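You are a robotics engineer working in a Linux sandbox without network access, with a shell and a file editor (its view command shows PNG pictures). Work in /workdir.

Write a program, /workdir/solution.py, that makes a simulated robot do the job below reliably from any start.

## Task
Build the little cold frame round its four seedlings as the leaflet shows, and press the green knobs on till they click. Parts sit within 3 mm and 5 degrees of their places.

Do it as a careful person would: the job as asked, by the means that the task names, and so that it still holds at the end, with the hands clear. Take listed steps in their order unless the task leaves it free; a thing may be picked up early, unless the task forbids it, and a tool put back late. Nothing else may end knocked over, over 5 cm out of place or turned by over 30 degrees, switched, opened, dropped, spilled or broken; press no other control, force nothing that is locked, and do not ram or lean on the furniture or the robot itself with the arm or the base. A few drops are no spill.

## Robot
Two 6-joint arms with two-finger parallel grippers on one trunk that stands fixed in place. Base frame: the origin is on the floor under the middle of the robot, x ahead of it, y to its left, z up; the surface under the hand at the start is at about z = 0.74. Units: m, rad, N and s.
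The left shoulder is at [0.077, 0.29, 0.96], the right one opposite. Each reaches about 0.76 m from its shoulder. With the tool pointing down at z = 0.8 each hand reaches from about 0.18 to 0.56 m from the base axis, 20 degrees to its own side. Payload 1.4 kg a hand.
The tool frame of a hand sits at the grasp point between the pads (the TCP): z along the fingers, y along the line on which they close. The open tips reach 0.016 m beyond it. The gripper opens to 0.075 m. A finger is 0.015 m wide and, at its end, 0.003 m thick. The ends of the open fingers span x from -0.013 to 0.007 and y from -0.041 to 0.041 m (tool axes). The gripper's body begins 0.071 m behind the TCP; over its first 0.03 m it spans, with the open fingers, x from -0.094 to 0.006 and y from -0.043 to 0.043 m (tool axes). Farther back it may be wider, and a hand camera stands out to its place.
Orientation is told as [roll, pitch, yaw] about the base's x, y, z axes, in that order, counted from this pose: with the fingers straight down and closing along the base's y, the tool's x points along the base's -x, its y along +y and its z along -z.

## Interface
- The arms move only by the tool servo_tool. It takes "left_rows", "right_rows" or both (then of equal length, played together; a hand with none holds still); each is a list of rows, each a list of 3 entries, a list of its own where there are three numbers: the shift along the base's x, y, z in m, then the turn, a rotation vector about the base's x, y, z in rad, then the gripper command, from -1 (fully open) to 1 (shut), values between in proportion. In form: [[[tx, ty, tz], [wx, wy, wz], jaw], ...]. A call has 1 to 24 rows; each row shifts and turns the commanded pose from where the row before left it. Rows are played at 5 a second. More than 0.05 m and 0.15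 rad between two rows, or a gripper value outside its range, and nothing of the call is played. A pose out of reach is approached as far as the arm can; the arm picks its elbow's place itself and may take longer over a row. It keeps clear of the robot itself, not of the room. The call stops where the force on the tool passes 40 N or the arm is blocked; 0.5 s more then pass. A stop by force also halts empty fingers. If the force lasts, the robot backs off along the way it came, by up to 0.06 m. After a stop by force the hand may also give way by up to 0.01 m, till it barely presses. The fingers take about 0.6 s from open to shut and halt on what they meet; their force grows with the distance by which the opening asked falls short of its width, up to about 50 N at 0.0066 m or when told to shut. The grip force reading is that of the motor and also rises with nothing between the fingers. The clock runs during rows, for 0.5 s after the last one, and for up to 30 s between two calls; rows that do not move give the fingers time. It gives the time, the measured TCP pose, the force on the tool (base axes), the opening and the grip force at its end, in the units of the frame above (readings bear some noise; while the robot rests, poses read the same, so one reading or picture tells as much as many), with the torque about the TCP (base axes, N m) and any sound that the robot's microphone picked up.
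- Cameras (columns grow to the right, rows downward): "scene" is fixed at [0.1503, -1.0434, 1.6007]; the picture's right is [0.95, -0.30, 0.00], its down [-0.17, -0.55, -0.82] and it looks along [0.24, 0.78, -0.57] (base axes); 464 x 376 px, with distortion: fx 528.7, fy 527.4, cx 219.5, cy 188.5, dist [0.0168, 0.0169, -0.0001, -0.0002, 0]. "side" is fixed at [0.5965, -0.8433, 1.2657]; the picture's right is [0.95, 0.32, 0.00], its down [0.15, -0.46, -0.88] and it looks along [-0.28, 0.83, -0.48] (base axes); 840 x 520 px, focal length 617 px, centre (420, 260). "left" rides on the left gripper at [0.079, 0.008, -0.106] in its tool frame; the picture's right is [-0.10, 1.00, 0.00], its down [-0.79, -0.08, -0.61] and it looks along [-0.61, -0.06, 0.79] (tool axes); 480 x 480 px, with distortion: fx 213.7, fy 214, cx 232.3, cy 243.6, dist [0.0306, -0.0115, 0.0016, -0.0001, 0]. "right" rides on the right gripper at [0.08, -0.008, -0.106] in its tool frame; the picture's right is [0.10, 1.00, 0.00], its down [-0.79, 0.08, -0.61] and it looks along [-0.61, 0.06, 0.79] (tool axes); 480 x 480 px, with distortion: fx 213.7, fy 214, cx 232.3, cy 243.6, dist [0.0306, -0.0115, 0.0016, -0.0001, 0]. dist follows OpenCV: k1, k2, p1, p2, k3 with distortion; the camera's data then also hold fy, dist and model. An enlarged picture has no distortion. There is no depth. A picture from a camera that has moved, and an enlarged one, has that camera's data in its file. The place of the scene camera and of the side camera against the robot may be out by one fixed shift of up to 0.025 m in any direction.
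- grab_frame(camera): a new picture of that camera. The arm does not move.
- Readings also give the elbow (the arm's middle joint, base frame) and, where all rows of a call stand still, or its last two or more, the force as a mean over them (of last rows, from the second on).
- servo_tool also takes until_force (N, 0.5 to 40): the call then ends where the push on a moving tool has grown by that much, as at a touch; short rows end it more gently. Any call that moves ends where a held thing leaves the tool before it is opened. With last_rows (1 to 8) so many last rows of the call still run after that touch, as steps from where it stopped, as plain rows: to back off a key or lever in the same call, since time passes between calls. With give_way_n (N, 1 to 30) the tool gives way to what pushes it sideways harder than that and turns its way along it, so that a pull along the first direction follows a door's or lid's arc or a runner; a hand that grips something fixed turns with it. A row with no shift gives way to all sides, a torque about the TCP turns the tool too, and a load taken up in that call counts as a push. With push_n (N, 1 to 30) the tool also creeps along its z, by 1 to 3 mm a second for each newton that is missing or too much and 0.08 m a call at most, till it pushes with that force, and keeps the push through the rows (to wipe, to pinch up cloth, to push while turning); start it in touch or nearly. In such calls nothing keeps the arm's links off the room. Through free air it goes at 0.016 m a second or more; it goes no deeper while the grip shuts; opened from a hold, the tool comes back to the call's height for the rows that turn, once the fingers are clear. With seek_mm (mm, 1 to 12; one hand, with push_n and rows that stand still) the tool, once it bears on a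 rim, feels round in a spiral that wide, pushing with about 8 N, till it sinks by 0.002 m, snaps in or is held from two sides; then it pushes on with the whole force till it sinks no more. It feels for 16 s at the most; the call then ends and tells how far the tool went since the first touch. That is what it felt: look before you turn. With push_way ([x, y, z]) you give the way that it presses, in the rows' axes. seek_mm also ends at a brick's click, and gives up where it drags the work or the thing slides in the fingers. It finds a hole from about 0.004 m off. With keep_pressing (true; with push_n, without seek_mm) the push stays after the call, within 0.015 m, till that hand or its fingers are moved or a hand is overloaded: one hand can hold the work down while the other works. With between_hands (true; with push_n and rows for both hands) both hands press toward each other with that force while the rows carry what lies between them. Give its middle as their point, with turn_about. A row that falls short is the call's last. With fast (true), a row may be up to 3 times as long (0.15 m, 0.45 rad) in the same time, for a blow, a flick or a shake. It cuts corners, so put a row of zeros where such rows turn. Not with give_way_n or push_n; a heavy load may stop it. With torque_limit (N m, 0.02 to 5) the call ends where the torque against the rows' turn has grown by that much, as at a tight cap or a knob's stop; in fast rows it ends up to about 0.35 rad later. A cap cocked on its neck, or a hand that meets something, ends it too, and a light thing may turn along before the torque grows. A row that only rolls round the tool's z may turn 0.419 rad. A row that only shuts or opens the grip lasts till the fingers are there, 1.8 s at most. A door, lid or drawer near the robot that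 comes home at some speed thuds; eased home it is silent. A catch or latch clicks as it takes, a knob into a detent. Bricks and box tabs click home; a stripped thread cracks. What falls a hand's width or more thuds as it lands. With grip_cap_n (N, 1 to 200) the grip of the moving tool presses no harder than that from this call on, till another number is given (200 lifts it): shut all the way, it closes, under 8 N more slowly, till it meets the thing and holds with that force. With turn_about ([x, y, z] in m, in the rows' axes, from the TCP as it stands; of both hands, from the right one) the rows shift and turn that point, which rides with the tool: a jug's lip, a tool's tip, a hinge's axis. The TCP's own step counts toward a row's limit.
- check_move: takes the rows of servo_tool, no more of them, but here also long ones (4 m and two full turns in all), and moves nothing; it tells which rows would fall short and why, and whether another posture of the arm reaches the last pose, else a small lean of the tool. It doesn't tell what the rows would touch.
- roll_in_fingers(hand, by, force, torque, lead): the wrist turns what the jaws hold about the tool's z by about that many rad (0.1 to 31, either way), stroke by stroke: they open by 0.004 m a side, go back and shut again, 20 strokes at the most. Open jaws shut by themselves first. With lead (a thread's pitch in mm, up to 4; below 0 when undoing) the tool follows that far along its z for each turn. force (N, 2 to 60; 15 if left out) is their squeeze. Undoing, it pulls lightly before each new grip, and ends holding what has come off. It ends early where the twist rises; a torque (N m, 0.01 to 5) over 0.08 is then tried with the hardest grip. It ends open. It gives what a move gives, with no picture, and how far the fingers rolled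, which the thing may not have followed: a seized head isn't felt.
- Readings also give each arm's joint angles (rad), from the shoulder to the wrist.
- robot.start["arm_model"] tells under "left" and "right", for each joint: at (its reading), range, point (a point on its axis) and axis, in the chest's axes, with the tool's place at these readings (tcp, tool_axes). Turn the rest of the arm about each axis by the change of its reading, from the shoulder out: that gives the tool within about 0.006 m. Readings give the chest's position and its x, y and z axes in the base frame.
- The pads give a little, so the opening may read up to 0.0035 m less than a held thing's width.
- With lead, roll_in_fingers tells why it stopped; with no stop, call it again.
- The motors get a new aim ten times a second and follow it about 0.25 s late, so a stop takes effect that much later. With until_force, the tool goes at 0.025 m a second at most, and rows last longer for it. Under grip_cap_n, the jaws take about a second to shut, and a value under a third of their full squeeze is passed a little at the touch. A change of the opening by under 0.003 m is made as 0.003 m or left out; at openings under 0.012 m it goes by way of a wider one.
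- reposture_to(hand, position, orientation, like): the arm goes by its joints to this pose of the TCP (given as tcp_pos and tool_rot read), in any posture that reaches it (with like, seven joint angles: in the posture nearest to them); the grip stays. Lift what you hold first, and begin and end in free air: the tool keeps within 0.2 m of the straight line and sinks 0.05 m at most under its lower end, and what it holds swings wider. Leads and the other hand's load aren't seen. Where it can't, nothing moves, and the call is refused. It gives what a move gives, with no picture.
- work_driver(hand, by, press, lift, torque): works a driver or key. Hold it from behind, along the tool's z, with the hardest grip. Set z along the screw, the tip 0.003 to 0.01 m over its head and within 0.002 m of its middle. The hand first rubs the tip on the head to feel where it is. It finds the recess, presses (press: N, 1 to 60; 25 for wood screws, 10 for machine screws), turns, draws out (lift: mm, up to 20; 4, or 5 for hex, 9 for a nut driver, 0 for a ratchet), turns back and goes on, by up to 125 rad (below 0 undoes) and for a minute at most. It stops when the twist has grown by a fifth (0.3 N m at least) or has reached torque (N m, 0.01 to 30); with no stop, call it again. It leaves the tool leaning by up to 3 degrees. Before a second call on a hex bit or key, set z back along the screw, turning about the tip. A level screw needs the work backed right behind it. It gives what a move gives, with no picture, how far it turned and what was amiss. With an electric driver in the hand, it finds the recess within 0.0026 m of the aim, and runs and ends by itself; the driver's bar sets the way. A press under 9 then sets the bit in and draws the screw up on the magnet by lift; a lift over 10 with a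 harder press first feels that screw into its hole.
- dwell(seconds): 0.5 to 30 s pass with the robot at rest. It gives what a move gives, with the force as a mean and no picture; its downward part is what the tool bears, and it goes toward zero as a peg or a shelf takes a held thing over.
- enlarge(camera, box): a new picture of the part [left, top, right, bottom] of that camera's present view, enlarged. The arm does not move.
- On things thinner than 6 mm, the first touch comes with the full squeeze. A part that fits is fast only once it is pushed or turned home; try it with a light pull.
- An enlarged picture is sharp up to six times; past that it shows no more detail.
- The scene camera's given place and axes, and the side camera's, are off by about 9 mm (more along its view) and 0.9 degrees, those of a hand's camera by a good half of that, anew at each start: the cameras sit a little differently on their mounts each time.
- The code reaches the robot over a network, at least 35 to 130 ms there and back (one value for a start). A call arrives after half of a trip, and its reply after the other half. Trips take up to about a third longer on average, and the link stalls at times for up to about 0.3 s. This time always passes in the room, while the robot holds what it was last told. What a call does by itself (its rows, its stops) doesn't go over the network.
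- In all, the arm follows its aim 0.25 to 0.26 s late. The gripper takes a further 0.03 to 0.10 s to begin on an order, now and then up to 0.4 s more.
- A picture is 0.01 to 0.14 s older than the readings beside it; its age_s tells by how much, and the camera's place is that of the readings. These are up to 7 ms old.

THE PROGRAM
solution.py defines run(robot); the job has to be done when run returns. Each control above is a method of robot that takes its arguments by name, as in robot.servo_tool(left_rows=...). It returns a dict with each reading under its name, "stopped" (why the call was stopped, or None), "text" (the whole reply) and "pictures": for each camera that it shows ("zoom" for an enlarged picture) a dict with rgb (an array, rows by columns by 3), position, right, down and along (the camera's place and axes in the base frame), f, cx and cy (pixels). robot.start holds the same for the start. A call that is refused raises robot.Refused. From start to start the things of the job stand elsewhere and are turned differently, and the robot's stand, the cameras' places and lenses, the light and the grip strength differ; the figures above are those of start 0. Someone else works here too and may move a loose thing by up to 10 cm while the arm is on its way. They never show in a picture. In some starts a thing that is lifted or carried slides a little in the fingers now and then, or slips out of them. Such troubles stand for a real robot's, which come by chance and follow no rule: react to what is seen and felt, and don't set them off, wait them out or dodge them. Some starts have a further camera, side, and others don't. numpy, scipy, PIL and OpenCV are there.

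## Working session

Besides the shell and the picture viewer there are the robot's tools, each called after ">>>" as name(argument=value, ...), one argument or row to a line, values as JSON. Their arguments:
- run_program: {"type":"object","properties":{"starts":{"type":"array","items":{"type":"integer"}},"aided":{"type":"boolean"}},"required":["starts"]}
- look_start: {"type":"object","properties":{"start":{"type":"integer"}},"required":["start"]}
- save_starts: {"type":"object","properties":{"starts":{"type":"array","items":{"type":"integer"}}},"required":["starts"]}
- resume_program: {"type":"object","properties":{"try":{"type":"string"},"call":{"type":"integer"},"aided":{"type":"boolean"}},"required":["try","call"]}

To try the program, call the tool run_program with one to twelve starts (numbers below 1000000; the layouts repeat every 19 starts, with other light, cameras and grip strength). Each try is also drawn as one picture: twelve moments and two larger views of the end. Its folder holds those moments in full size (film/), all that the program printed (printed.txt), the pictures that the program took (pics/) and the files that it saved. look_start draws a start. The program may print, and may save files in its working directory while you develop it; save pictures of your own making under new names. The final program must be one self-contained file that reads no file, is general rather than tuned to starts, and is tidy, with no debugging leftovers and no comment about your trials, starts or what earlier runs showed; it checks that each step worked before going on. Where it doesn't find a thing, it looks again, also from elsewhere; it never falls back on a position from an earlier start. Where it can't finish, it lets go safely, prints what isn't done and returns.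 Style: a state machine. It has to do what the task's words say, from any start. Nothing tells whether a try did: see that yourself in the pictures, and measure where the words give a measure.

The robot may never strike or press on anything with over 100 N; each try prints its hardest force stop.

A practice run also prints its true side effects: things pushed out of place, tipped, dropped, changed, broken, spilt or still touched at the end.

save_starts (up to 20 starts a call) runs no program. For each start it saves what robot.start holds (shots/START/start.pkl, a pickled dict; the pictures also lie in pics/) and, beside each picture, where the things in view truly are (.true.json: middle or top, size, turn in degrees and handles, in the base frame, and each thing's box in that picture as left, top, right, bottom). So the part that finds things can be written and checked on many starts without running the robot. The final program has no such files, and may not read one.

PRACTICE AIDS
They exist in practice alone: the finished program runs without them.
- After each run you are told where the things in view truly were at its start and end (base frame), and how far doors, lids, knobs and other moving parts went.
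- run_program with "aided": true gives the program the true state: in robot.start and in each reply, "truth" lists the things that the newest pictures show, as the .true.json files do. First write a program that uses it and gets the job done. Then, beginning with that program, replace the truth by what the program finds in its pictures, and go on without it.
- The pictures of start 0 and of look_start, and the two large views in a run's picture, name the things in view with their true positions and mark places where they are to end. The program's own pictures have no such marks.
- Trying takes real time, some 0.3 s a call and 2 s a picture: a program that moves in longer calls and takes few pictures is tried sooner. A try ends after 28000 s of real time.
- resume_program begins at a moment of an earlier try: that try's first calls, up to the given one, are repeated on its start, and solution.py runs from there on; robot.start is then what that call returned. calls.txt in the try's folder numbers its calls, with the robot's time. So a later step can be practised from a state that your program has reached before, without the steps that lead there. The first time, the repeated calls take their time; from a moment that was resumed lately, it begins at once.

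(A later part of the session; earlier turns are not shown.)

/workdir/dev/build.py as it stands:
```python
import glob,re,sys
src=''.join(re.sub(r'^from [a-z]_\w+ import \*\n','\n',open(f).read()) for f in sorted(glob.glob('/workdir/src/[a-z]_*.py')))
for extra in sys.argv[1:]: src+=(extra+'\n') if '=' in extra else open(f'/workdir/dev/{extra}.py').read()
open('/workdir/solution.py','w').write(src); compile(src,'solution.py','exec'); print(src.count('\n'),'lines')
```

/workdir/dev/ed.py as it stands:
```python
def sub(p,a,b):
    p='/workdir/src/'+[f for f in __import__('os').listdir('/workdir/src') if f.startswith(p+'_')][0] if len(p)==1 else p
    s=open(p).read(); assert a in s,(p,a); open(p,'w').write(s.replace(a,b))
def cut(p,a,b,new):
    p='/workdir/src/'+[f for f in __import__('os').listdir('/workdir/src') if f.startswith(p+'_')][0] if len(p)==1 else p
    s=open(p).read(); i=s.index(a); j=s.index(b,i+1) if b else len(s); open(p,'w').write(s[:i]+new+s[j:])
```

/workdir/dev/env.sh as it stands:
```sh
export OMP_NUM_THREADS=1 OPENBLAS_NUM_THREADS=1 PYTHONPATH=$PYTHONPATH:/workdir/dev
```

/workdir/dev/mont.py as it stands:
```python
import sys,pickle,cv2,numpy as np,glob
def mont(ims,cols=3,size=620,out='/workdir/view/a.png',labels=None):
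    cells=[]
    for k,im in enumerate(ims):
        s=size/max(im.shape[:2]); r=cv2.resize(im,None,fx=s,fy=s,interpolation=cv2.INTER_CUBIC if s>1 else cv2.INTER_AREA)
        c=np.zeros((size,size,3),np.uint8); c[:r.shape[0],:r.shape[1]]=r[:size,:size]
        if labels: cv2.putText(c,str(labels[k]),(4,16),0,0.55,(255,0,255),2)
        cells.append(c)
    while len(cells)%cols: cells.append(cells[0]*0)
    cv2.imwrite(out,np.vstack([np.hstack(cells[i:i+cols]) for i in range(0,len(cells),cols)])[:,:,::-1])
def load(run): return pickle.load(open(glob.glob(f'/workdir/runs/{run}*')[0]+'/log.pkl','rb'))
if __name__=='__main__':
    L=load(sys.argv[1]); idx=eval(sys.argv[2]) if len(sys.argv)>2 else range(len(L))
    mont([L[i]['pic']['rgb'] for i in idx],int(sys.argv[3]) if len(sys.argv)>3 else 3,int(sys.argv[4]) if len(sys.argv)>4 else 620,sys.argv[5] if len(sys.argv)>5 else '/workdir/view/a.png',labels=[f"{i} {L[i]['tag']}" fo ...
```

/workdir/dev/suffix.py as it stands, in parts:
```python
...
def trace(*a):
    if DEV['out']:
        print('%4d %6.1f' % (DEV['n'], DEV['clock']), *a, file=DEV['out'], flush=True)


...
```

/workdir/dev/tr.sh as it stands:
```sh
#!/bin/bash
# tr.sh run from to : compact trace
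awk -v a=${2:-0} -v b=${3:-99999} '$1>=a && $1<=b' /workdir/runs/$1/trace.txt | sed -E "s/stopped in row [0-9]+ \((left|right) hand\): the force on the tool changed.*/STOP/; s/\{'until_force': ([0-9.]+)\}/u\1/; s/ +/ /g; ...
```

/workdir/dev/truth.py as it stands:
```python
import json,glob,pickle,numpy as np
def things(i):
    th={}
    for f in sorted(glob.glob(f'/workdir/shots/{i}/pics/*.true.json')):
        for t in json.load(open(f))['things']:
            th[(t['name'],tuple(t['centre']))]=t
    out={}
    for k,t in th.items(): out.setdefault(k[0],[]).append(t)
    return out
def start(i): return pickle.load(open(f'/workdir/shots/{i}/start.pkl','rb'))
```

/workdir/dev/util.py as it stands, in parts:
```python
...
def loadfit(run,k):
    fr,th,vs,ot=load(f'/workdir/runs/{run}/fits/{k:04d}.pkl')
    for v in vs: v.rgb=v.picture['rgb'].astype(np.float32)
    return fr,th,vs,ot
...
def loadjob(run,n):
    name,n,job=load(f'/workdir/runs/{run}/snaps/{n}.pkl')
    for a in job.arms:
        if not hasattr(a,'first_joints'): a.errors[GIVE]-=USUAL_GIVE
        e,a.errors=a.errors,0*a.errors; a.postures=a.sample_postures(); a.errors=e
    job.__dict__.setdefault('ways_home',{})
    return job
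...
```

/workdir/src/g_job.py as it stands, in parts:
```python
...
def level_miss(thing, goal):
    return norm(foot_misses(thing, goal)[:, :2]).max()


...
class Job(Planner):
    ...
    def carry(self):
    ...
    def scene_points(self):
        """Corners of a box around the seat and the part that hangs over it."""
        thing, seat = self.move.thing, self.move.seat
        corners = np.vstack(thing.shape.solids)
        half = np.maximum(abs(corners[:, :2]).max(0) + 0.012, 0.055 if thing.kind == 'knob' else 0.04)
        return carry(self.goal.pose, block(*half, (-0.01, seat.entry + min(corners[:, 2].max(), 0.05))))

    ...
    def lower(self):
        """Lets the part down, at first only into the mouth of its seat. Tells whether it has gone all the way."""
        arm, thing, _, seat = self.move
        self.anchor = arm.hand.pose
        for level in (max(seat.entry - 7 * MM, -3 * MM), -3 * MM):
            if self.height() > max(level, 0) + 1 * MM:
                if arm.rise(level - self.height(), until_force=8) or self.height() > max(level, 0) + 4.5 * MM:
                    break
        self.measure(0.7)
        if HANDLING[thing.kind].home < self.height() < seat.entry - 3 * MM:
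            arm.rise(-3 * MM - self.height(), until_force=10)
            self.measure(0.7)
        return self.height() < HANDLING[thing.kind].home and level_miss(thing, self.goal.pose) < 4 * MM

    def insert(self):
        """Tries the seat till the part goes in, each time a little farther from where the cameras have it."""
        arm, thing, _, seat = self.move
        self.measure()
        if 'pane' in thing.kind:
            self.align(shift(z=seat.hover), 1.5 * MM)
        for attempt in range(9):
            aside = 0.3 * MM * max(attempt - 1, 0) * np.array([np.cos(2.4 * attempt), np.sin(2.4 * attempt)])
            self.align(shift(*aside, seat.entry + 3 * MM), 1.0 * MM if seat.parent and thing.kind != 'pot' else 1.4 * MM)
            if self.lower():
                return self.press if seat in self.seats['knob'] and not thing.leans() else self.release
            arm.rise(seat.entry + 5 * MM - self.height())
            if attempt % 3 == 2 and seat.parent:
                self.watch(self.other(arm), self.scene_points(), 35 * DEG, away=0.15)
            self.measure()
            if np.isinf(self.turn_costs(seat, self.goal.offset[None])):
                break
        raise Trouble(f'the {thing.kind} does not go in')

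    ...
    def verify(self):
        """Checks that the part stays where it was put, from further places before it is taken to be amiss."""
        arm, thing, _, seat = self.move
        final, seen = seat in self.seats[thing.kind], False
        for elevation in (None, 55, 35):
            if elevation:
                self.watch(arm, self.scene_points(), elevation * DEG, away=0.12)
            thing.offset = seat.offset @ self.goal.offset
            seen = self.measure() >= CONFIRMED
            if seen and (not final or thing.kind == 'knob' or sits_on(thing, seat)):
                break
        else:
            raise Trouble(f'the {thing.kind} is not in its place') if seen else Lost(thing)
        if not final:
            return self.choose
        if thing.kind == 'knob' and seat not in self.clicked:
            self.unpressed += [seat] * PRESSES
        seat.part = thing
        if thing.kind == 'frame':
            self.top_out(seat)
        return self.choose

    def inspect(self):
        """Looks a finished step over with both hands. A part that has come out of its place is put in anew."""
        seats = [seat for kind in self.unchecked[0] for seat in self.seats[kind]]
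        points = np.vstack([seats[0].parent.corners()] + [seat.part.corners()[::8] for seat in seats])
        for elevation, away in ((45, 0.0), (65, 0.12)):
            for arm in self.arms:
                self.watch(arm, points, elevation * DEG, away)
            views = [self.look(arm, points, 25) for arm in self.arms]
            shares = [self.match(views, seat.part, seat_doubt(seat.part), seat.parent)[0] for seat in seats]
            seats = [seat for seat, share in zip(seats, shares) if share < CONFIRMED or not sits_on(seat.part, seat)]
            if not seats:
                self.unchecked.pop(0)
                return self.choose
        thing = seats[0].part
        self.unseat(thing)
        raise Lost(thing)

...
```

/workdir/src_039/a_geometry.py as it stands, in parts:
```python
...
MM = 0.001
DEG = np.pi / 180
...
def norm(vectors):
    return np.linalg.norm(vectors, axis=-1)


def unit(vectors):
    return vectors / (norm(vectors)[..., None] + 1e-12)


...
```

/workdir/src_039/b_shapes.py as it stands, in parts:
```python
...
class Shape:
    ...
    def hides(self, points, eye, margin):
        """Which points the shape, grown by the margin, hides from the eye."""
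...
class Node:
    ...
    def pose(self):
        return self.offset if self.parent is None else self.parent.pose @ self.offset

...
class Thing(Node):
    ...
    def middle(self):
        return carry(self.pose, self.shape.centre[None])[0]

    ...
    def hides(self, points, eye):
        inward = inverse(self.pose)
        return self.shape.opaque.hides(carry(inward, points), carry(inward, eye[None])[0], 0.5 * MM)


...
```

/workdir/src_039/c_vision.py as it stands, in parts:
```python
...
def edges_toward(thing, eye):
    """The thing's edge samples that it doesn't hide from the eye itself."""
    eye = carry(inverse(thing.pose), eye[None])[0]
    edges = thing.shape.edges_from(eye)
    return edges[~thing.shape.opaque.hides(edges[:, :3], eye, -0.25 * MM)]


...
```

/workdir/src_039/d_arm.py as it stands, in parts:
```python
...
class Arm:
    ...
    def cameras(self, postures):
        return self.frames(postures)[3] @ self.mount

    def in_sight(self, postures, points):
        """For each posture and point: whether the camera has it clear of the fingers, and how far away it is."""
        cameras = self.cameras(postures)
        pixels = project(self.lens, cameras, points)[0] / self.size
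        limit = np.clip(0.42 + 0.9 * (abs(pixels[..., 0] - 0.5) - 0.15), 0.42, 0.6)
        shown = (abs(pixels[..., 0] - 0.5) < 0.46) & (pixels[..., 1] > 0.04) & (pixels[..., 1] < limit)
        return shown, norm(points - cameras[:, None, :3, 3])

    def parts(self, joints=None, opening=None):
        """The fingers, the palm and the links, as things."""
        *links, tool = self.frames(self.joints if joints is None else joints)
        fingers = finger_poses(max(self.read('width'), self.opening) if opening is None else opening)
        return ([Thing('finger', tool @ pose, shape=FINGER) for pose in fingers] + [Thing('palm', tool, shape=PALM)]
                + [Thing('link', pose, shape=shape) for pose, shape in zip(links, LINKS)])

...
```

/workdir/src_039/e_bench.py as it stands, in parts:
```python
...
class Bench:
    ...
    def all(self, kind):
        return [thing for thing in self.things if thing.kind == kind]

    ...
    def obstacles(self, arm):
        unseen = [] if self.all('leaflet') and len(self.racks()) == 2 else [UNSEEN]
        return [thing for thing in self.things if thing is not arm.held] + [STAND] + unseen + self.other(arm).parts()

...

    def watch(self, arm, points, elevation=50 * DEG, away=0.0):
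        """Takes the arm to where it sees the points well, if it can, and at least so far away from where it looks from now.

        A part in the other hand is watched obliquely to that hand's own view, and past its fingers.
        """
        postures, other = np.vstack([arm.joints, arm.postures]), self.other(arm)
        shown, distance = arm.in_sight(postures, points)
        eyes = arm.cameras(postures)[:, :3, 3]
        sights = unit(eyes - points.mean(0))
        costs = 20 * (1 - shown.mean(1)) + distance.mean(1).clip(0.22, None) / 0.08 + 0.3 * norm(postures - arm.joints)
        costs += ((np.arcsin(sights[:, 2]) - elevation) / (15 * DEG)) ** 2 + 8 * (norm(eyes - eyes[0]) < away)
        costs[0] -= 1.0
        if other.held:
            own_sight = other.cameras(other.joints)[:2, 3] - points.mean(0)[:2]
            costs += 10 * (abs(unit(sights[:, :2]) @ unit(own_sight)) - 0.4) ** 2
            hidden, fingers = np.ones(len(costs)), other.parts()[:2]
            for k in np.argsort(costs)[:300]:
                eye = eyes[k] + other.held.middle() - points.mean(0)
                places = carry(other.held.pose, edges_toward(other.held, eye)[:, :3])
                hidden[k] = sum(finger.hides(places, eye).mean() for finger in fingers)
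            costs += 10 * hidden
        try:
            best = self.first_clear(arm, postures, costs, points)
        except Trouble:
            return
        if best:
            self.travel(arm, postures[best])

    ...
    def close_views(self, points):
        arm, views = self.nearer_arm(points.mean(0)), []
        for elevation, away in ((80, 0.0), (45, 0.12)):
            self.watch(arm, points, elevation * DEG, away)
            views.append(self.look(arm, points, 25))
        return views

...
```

```bash
cd /workdir; grep -n "TROUBLE\|STATE insert\|STATE grasp" runs/039_start74/trace.txt | tail -24 | cut -c1-160; cat dev/util.py
```

```text
547: 562  748.7 STATE grasp left short pane [570.75 279.9  745.88] to [457. 162. 762.] tilt 20
557: 574  771.6 STATE insert
589: 604  810.4 STATE grasp left long pane [633.42 328.38 745.82] to [537.  78. 762.] tilt 40
604: 621  838.6 STATE insert
621: 635  866.5 STATE grasp left long pane [602.13 303.89 746.03] to [408.  59. 762.] tilt 30
634: 650  888.0 STATE insert
662: 675  925.8 STATE grasp left frame [386.87 372.04 740.  ] to [472.  68. 854.] tilt 20
669: 684  941.9 STATE insert
699: 711  962.2 STATE grasp right knob [339.03  67.71 740.  ] to [551. -17. 871.] tilt 40
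709: 724  988.7 STATE insert
929: 953 1209.8 TROUBLE the knob does not go in
934: 957 1223.9 STATE insert
955: 994 1275.3 STATE grasp left knob [342.77  69.22 738.54] to [557. -14. 871.] tilt 40
967:1008 1304.3 STATE insert
996:1033 1333.0 STATE grasp left knob [313.56 113.01 740.  ] to [394. 150. 871.] tilt 0
1006:1046 1359.0 STATE insert
1030:1066 1382.8 STATE grasp left knob [330.25 -29.44 737.88] to [522. 170. 871.] tilt 30
1038:1077 1408.8 STATE insert
1060:1095 1432.7 STATE grasp right knob [ 532.26 -179.57  740.  ] to [423. -37. 871.] tilt 20
1073:1110 1454.9 STATE insert
1093:1126 1480.0 STATE grasp left lid [ 362.22 -225.87  740.  ] to [467. 111. 866.] tilt 40
1101:1137 1501.6 STATE insert
1132:1165 1537.3 STATE grasp right lid [ 415.18 -123.02  740.  ] to [480.  23. 865.] tilt 40
1140:1176 1559.3 STATE insert
import sys,time,glob,pickle; sys.path.insert(0,'/workdir/src')
import importlib,os
_last=sorted(glob.glob('/workdir/src/[a-z]_*.py'))[-1]
globals().update({k:v for k,v in vars(importlib.import_module(os.path.basename(_last)[:-3])).items() if not k.startswith('__')})
from mont import mont
import truth
exec(open('/workdir/dev/suffix.py').read())
def log(run):
    f=open(glob.glob(f'/workdir/runs/{run}')[0]+'/log.pkl','rb'); L=[]
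    while True:
        try: L.append(pickle.load(f))
        except EOFError: return L
def data(run): return pickle.load(open(glob.glob(f'/workdir/runs/{run}')[0]+'/data.pkl','rb'))
def loadfit(run,k):
    fr,th,vs,ot=load(f'/workdir/runs/{run}/fits/{k:04d}.pkl')
    for v in vs: v.rgb=v.picture['rgb'].astype(np.float32)
    return fr,th,vs,ot
def crop(view,points,size=620,things=(),others=(),pad=8):
    p=view.project(np.array(points))[0]; c=(p.min(0)+p.max(0))/2; h=np.ptp(p,axis=0).max()/2+pad; s=size/(2*h)
    M=np.array([[s,0,(h-c[0])*s],[0,s,(h-c[1])*s]]); im=cv2.warpAffine(view.picture['rgb'],M,(size,size),flags=cv2.INTER_CUBIC)
    for k,t in enumerate(things):
        e=visible_edges(t,view,others)
        for q in view.project(carry(t.pose,e[:,:3]))[0]:
            cv2.circle(im,tuple(np.clip((M@np.r_[q,1])*8,-1e5,1e5).astype(int)),8,(255,0,255) if k==0 else (0,90,255),-1,cv2.LINE_AA,3)
    return im
def rectify(view,pose,xr,zr,y=0,res=8):
    X,Z=np.meshgrid(np.arange(xr[0],xr[1],1/res),np.arange(zr[1],zr[0],-1/res))
    p=view.project(carry(pose,np.stack([X,0*X+y,Z],-1).reshape(-1,3)*MM))[0].reshape(X.shape+(2,)).astype(np.float32)
    im=cv2.remap(view.picture['rgb'],p,None,cv2.INTER_CUBIC)
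    for x in range(int(xr[0])//10*10,int(xr[1]),10): cv2.line(im,(int((x-xr[0])*res),0),(int((x-xr[0])*res),14),(255,0,0)); cv2.putText(im,str(x),(int((x-xr[0])*res),26),0,.4,(255,0,0))
    for z in range(int(zr[0])//10*10,int(zr[1]),10): cv2.line(im,(0,int((zr[1]-z)*res)),(14,int((zr[1]-z)*res)),(255,0,0)); cv2.putText(im,str(z),(14,int((zr[1]-z)*res)),0,.4,(255,0,0))
    return im
def loadjob(run,n):
    name,n,job=load(f'/workdir/runs/{run}/snaps/{n}.pkl')
    for a in job.arms:
        if not hasattr(a,'first_joints'): a.errors[GIVE]-=USUAL_GIVE
        e,a.errors=a.errors,0*a.errors; a.postures=a.sample_postures(); a.errors=e
    job.__dict__.setdefault('ways_home',{})
    return job
def say(m): return m and '%s %s g%.0f -> %s L%.0f'%(m.arm.name,m.thing.kind,180-lean(m.grasp)/DEG,(m.seat.pose[:3,3]*1000).round(),lean(m.seat.pose)/DEG)
```

```bash
cd /workdir; W=130 bash dev/tr.sh 039_start74 724 800 | grep -v "fit " | cut -c1-110 | head -75
```

```text
724 STATE insert
726 off [ 1.58 -0.41 40.15] [-1.45 1.45 -0.49] miss 1.6
727 r 2 rows u10 at [544.5, -18.1, 906.6] F [-0.6, 0.1, 0.8] w 20.1 g 50.7 
728 r 1 rows u10 at [545.9, -18.7, 905.2] F [0.5, 0.2, 0.4] w 20.1 g 50.9 
729 r 1 rows u10 at [545.8, -19.0, 903.7] F [-2.1, -0.9, -0.6] w 20.1 g 51.6 
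730 r 1 rows u10 at [546.3, -19.1, 902.8] F [1.4, 1.2, -0.8] w 20.1 g 50.5 
732 off [-2.01 0.15 10.22] [-0.9 1.21 0.29] miss 2.0
733 r 1 rows u10 at [548.7, -19.4, 906.6] F [1.4, 1.0, 0.5] w 20.1 g 51.5 
735 off [ 0.6 0.63 14.23] [ 0.62 -0.72 0.35] miss 0.9
736 r 1 rows u8 at [549.6, -19.5, 901.9] F [-0.1, -0.2, 0.5] w 20.1 g 51.0 
737 r 1 rows u8 at [556.6, -15.2, 901.1] F [-2.6, -1.1, 7.4] w 20.1 g 51.1 
739 off [9.16 4.99 9.71] [ 3.15 -4.66 0.5 ] miss 10.4
742 off [8.81 5.12 9.75] [ 3.1 -4.69 0.75] miss 10.2
743 r 2 rows u10 at [542.4, -22.5, 902.8] F [-2.8, -2.1, -0.2] w 20.1 g 51.3 
744 r 1 rows u10 at [544.7, -21.6, 903.1] F [-0.5, 0.5, -0.6] w 20.1 g 50.7 
745 r 1 rows u10 at [546.6, -21.3, 904.1] F [-1.8, -0.9, -1.0] w 20.1 g 51.3 
746 r 1 rows u10 at [548.2, -20.5, 905.2] F [2.5, 0.7, 1.4] w 20.1 g 50.5 
748 off [ 4.05 0.17 10.89] [ 0.3 -0.67 -0.51] miss 4.1
749 r 1 rows u10 at [545.8, -20.1, 907.4] F [2.7, 1.6, -0.8] w 20.1 g 50.6 
750 r 1 rows u10 at [545.2, -21.2, 910.1] F [-1.4, -1.7, 0.1] w 20.1 g 51.4 
751 r 1 rows u10 at [544.9, -19.8, 910.8] F [0.0, 0.0, 0.2] w 20.1 g 51.0 
752 r 1 rows u10 at [543.6, -19.5, 909.6] F [1.2, 1.2, 1.0] w 20.1 g 51.4 
754 off [-1.12 0.43 16.85] [ 0.4 -0.19 -0.12] miss 1.2
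755 r 1 rows u10 at [544.3, -19.9, 908.0] F [-2.3, -1.0, -0.5] w 20.1 g 54.4 
756 r 1 rows u10 at [545.5, -19.8, 908.4] F [-0.9, -0.4, -1.0] w 20.1 g 50.1 
758 off [-2.73 -1.5 17.1 ] [-1.48 1.75 0.04] miss 3.1
759 r 1 rows u10 at [546.1, -19.5, 902.4] F [2.4, 1.8, 0.7] w 20.1 g 50.6 
760 r 1 rows u10 at [546.4, -19.4, 902.5] F [0.3, -0.3, 1.0] w 20.4 g 51.1 
761 r 1 rows u10 at [547.5, -20.0, 903.0] F [1.3, 1.6, 0.4] w 20.4 g 50.6 
762 r 1 rows u10 at [547.5, -18.7, 904.3] F [1.7, 0.1, 0.2] w 20.4 g 50.8 
764 off [-0.44 0.19 11.85] [-0.7 0.94 0.19] miss 0.5
765 r 1 rows u10 at [547.0, -18.3, 907.2] F [2.0, 0.7, -0.9] w 20.1 g 51.7 
766 r 1 rows u10 at [547.8, -18.5, 907.5] F [-0.9, 0.6, -0.5] w 20.4 g 50.9 
768 off [ 0.03 0.43 15.39] [-0.23 -0. 0.02] miss 0.4
769 r 1 rows u8 at [548.4, -18.5, 900.7] F [0.1, 0.0, 1.5] w 20.1 g 51.9 
770 r 1 rows u8 at [555.8, -14.9, 899.9] F [-2.5, -1.5, 7.1] w 20.1 g 51.5 
772 off [8.69 5.67 7.81] [ 2.71 -5.22 0.3 ] miss 10.4
773 r 1 rows u10 at [560.0, -12.1, 897.8] F [-5.9, -2.8, 14.0] w 20.4 g 51.0 
775 off [13.17 8.11 7.84] [ 1.88 -5.94 -1.2 ] miss 15.5
778 off [1.59 1.07 9.23] [-0.74 -2.58 -0.89] miss 1.9
779 r 1 rows u10 at [554.0, -16.4, 899.4] F [-3.2, -1.4, 2.4] w 20.1 g 49.7 
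780 r 1 rows u10 at [554.8, -15.9, 899.8] F [-2.3, -1.0, 2.6] w 20.1 g 51.1 
781 r 1 rows u10 at [554.9, -15.6, 900.2] F [0.4, 0.2, 3.3] w 20.1 g 51.1 
782 r 1 rows u10 at [556.1, -15.5, 900.3] F [-2.5, -1.5, 1.8] w 20.1 g 50.6 
784 off [1.58 1.06 9.11] [-0.7 3.19 -0.08] miss 1.9
785 r 1 rows u10 at [551.7, -17.0, 901.2] F [1.7, 0.5, 0.2] w 20.1 g 51.0 
786 r 1 rows u10 at [552.9, -17.5, 901.8] F [2.1, 0.7, -0.7] w 20.1 g 50.9 
787 r 1 rows u10 at [553.2, -18.2, 902.3] F [0.9, 0.4, -1.5] w 20.1 g 50.9 
788 r 1 rows u10 at [553.5, -17.9, 903.2] F [0.3, -0.2, -0.7] w 20.1 g 51.0 
790 off [ 4.45 0.55 11.14] [-0.84 1.23 0.56] miss 4.5
791 r 1 rows u10 at [549.6, -19.8, 907.0] F [1.7, 0.7, -1.2] w 20.1 g 50.6 
792 r 1 rows u10 at [548.4, -19.5, 906.2] F [1.9, 0.0, 0.9] w 20.1 g 51.0 
794 off [ 0.9 -1.98 14.45] [ 0.06 -0.91 0.03] miss 2.2
795 r 1 rows u10 at [550.2, -17.2, 911.1] F [-1.9, -1.2, -1.0] w 20.1 g 50.4 
796 r 1 rows u10 at [547.5, -17.8, 907.8] F [-1.6, -1.6, -0.7] w 20.1 g 51.2 
798 off [-0.06 0.08 17.26] [ 0.57 -0.52 -0.34] miss 0.1
799 r 1 rows u10 at [548.4, -17.2, 906.1] F [-1.8, -1.6, 0.3] w 20.1 g 51.2 
800 r 1 rows u10 at [548.3, -17.3, 906.2] F [-2.2, -0.6, -0.1] w 20.1 g 51.5 
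```

```bash
cd /workdir/dev; . ./env.sh; cat > w1.py <<'EOF'
from util import *
job=loadjob('039_start74',724)
other=job.move.arm; arm=job.other(other); points=job.scene_points()
postures=np.vstack([arm.joints, arm.postures])
shown,distance=arm.in_sight(postures,points)
eyes=arm.cameras(postures)[:,:3,3]; sights=unit(eyes-points.mean(0))
c0=20*(1-shown.mean(1)); c1=distance.mean(1).clip(.22,None)/.08; c2=.3*norm(postures-arm.joints); el=np.arcsin(sights[:,2]); c3=((el-35*DEG)/(15*DEG))**2
own=other.cameras(other.joints)[:2,3]-points.mean(0)[:2]
c4=10*(abs(unit(sights[:,:2])@unit(own))-.4)**2
costs=c0+c1+c2+c3+c4
hidden=np.ones(len(costs)); foot=np.ones(len(costs)); fingers=other.parts()[:2]
for k in np.argsort(costs)[:1500]:
    eye=eyes[k]+other.held.middle()-points.mean(0)
    e=edges_toward(other.held,eye)[:,:3]
    places=carry(other.held.pose,e)
    h=sum(f.hides(places,eye) for f in fingers)>0
    hidden[k]=h.mean(); foot[k]=h[e[:,2]<.008].mean()
costs+=10*hidden
az=np.arctan2(sights[:,1],sights[:,0])/DEG
print('own az',np.arctan2(own[1],own[0])/DEG,'tool y',other.hand.pose[:3,1],'tool z',other.hand.pose[:3,2])
order=np.argsort(costs)[:1500]
room=arm.room(postures[order],job.obstacles(arm))
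seen=[]
for k,r in zip([0,*order],[1,*room]):
    if r>.025 and all(norm(eyes[k]-e)>.06 for e in seen):
        scr=sum(s.hides(points,eyes[k]).mean() for s in other.parts()[2:])
        seen.append(eyes[k]); print(k,'az %.0f el %.0f d %.0f moved %.0f'%(az[k],el[k]/DEG,distance[k].mean()*1000,norm(eyes[k]-eyes[0])*1000),np.array([c0[k],c1[k],c2[k],c3[k],c4[k]]),'hid %.2f foot %.2f scr %.2f tot %.1f'%(hidden[k],foot[k],scr,costs[k]))
    if len(seen)>22: break
EOF
python w1.py
```

```text
own az -142.4103850633267 tool y [-0.62  0.79  0.01] tool z [ 0.52  0.41 -0.75]
0 az 106 el 22 d 270 moved 0 [0.   3.37 0.   0.7  0.01] hid 0.57 foot 0.16 scr 0.00 tot 9.8
6943 az 97 el 37 d 344 moved 112 [0.   4.3  0.14 0.01 0.12] hid 0.56 foot 0.36 scr 0.00 tot 10.1
567 az 97 el 21 d 347 moved 89 [0.   4.33 0.11 0.83 0.1 ] hid 0.51 foot 0.23 scr 0.00 tot 10.5
1276 az 96 el 27 d 394 moved 138 [0.   4.93 0.23 0.28 0.15] hid 0.54 foot 0.32 scr 0.00 tot 11.0
1037 az 110 el 34 d 333 moved 89 [0.   4.16 0.14 0.   0.09] hid 0.66 foot 0.42 scr 0.00 tot 11.0
5010 az 102 el 19 d 413 moved 149 [0.   5.16 0.27 1.09 0.02] hid 0.49 foot 0.08 scr 0.00 tot 11.5
7132 az 109 el 26 d 433 moved 168 [0.   5.41 0.2  0.33 0.08] hid 0.57 foot 0.12 scr 0.00 tot 11.8
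3526 az 157 el 26 d 302 moved 220 [0.   3.77 0.56 0.37 0.07] hid 0.72 foot 0.36 scr 0.00 tot 11.9
4550 az 152 el 19 d 354 moved 240 [0.   4.43 0.61 1.11 0.  ] hid 0.59 foot 0.04 scr 0.00 tot 12.1
6598 az 145 el 36 d 287 moved 171 [0.   3.59 0.43 0.   0.09] hid 0.84 foot 0.48 scr 0.00 tot 12.5
224 az 120 el 27 d 359 moved 116 [0.   4.49 0.15 0.3  0.71] hid 0.69 foot 0.12 scr 0.00 tot 12.5
1549 az 170 el 32 d 342 moved 293 [0.   4.28 0.71 0.05 0.76] hid 0.68 foot 0.29 scr 0.12 tot 12.5
1730 az 116 el 19 d 381 moved 126 [0.   4.76 0.19 1.15 0.39] hid 0.62 foot 0.04 scr 0.00 tot 12.7
8963 az 100 el 24 d 534 moved 270 [0.   6.67 0.22 0.52 0.03] hid 0.52 foot 0.19 scr 0.00 tot 12.7
4583 az 136 el 29 d 330 moved 155 [0.   4.13 0.4  0.17 0.6 ] hid 0.74 foot 0.16 scr 0.00 tot 12.7
4627 az 162 el 26 d 385 moved 297 [0.   4.81 0.68 0.38 0.29] hid 0.65 foot 0.28 scr 0.00 tot 12.7
6528 az 149 el 22 d 408 moved 260 [0.   5.09 0.54 0.7  0.02] hid 0.64 foot 0.04 scr 0.00 tot 12.7
1773 az 115 el 34 d 439 moved 190 [0.   5.49 0.25 0.01 0.32] hid 0.67 foot 0.28 scr 0.00 tot 12.7
9099 az 102 el 33 d 516 moved 259 [0.   6.44 0.23 0.01 0.01] hid 0.60 foot 0.36 scr 0.00 tot 12.7
4191 az 111 el 27 d 500 moved 237 [0.   6.25 0.26 0.31 0.12] hid 0.58 foot 0.12 scr 0.00 tot 12.7
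810 az 163 el 17 d 351 moved 283 [0.   4.38 0.91 1.5  0.3 ] hid 0.58 foot 0.20 scr 0.00 tot 12.9
5491 az 130 el 31 d 279 moved 107 [0.   3.49 0.33 0.07 1.29] hid 0.78 foot 0.28 scr 0.00 tot 12.9
9479 az 158 el 36 d 330 moved 240 [0.   4.13 0.61 0.01 0.12] hid 0.82 foot 0.42 scr 0.00 tot 13.0
```

```bash
cd /workdir; awk '$1>=724 && $1<=953' runs/039_start74/calls.txt | grep -i "left" | grep -v enlarge | cut -c1-150 | head; head -3 runs/039_start74/calls.txt | cut -c1-200;  W=130 bash dev/tr.sh 039_start74 800 953 | grep -B1 -A1 " u8 " | grep -v "fit \|^--" | cut -c1-90; W=130 bash dev/tr.sh 039_start74 800 953 | grep -A3 " u8 " | grep " off " | cut -c1-90
```

```text
1 2.7 s servo_tool
2 5.0 s servo_tool
3 5.1 s enlarge
804 off [-0.69 -0.34 13.94] [-0.56 0.45 0.02] miss 0.8
805 r 1 rows u8 at [547.5, -19.2, 896.6] F [-0.3, 0.9, 0.1] w 20.1 g 51.3 
806 r 1 rows u8 at [549.1, -18.2, 892.0] F [0.0, -0.5, 3.0] w 20.1 g 51.0 
817 off [ 1.18 0.31 14.87] [-0.8 0.47 0.01] miss 1.2
818 r 1 rows u8 at [549.6, -18.5, 901.5] F [-0.7, -0.9, 4.8] w 20.1 g 51.2 
819 r 1 rows u8 at [554.3, -15.9, 899.6] F [-3.4, -2.4, 9.3] w 20.1 g 50.9 
847 off [-1. 0.69 14.72] [-0.11 -0.06 0.01] miss 1.2
848 r 1 rows u8 at [547.5, -17.5, 901.4] F [-0.4, -0.3, 2.4] w 20.1 g 51.0 
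849 r 1 rows u8 at [554.2, -14.8, 902.4] F [-1.4, -0.7, -0.1] w 20.1 g 51.6 STOP
868 off [ 1.38 -0.49 14.16] [-0.32 0.3 0.18] miss 1.5
869 r 1 rows u8 at [549.5, -20.0, 901.1] F [-0.7, -0.4, 3.5] w 20.1 g 51.4 
870 r 1 rows u8 at [554.9, -16.8, 899.6] F [-2.4, -2.3, 10.0] w 20.1 g 51.1 
916 off [-4.1 1.02 14.99] [-1.88 2.01 0.23] miss 4.2
917 r 1 rows u8 at [543.6, -18.5, 901.5] F [-0.1, -0.7, 0.7] w 20.1 g 51.3 
928 off [-1.16 -1.87 12.63] [ 0.61 -0.81 0.1 ] miss 2.2
929 r 1 rows u8 at [547.5, -21.5, 901.0] F [0.1, 0.1, 0.9] w 20.1 g 50.9 
930 r 1 rows u8 at [554.4, -17.6, 900.0] F [-2.7, -1.8, 5.1] w 20.1 g 50.5 
945 off [ 1.31 1.62 13.83] [-0.9 0.42 0.38] miss 2.1
946 r 1 rows u8 at [552.0, -16.5, 901.3] F [-0.2, 0.7, 1.6] w 20.1 g 51.4 
947 r 1 rows u8 at [559.0, -13.2, 900.8] F [-0.8, -0.9, 5.7] w 20.1 g 51.1 
808 off [3.67 2.07 1.06] [ 2.19 -2.3 0.37] miss 4.2
821 off [4.65 2.02 9.15] [ 1.93 -5.7 -0.02] miss 5.1
851 off [10.64 4.85 11.42] [ 1.19 -2.84 -0.06] miss 11.7
872 off [6.02 1.9 9.35] [ 2.8 -5.94 0.32] miss 6.3
919 off [-6.98 -1.18 11.3 ] [-3.87 4.64 0.12] miss 7.1
932 off [4. 1.2 9.85] [ 4.27 -6.04 -0.52] miss 4.2
949 off [ 3.96 2.61 11.09] [ 0.3 -3.27 -0.03] miss 4.7
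```

```bash
cd /workdir/dev; . ./env.sh; cat > w2.py <<'EOF'
from util import *
import re
ks=[(int(l.split()[0]),int(l.split()[3])) for l in open('/workdir/runs/039_start74/trace.txt') if ' fit ' in l and 724<int(l.split()[0])<953]
last=None
for n,k in ks:
    try: fr,th,vs,ot=loadfit('039_start74',k)
    except Exception as e: continue
    e=vs[0].pose[:3,3]*1000
    if last is None or norm(e-last)>10: print(n,k,e.round())
    last=e
EOF
python w2.py
```

```text
726 210 [484. 216. 985.]
812 229 [ 479.  367. 1040.]
876 244 [485. 215. 987.]
```

```bash
cd /workdir/dev; . ./env.sh; cat > _e.py <<'EOF'
from ed import *
sub('e', '''    def watch(self, arm, points, elevation=50 * DEG, away=0.0):
        """Takes the arm to where it sees the points well, if it can, and at least so far away from where it looks from now.
''', '''    def watch(self, arm, points, elevation, anew=False):
        """Takes the arm to where it sees the points well, if it can; with anew, from another direction than now.
''')
sub('e', "+ 8 * (norm(eyes - eyes[0]) < away)", "+ 8 * anew * (norm(sights - sights[0]) < 25 * DEG)")
sub('e', '''        for elevation, away in ((80, 0.0), (45, 0.12)):
            self.watch(arm, points, elevation * DEG, away)''', '''        for elevation, anew in ((80, False), (45, True)):
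            self.watch(arm, points, elevation * DEG, anew)''')
sub('g', "35 * DEG, away=0.15)", "35 * DEG, anew=True)")
sub('g', "elevation * DEG, away=0.12)", "elevation * DEG, anew=True)")
sub('g', "for elevation, away in ((45, 0.0), (65, 0.12)):", "for elevation, anew in ((45, False), (65, True)):")
sub('g', "elevation * DEG, away)", "elevation * DEG, anew)")
sub('g', "level_miss(thing, self.goal.pose) < 4 * MM", "level_miss(thing, self.goal.pose) < 7 * MM")
EOF
python _e.py; rm _e.py; grep -n "away" ../src/[eg]_*.py; python build.py suffix; df -h /workdir | tail -1; du -sh /workdir/runs
```

```text
../src/e_bench.py:35:    """The node's offset, and others farther away than a fit reaches: across the table, or between a hand's pads."""
2443 lines
/dev/vda        252G   37G   46G  45% /
35G	/workdir/runs
```

```bash
cd /workdir/runs; du -s 0*/ | sort -n | tail -3; for d in 00* 01* 02*; do rm -rf $d/fits $d/pics; done; df -h /workdir | tail -1
```

```text
987280	039_start74/
995816	033_start36/
1173308	036_start66/
/dev/vda        252G   37G   46G  45% /
```

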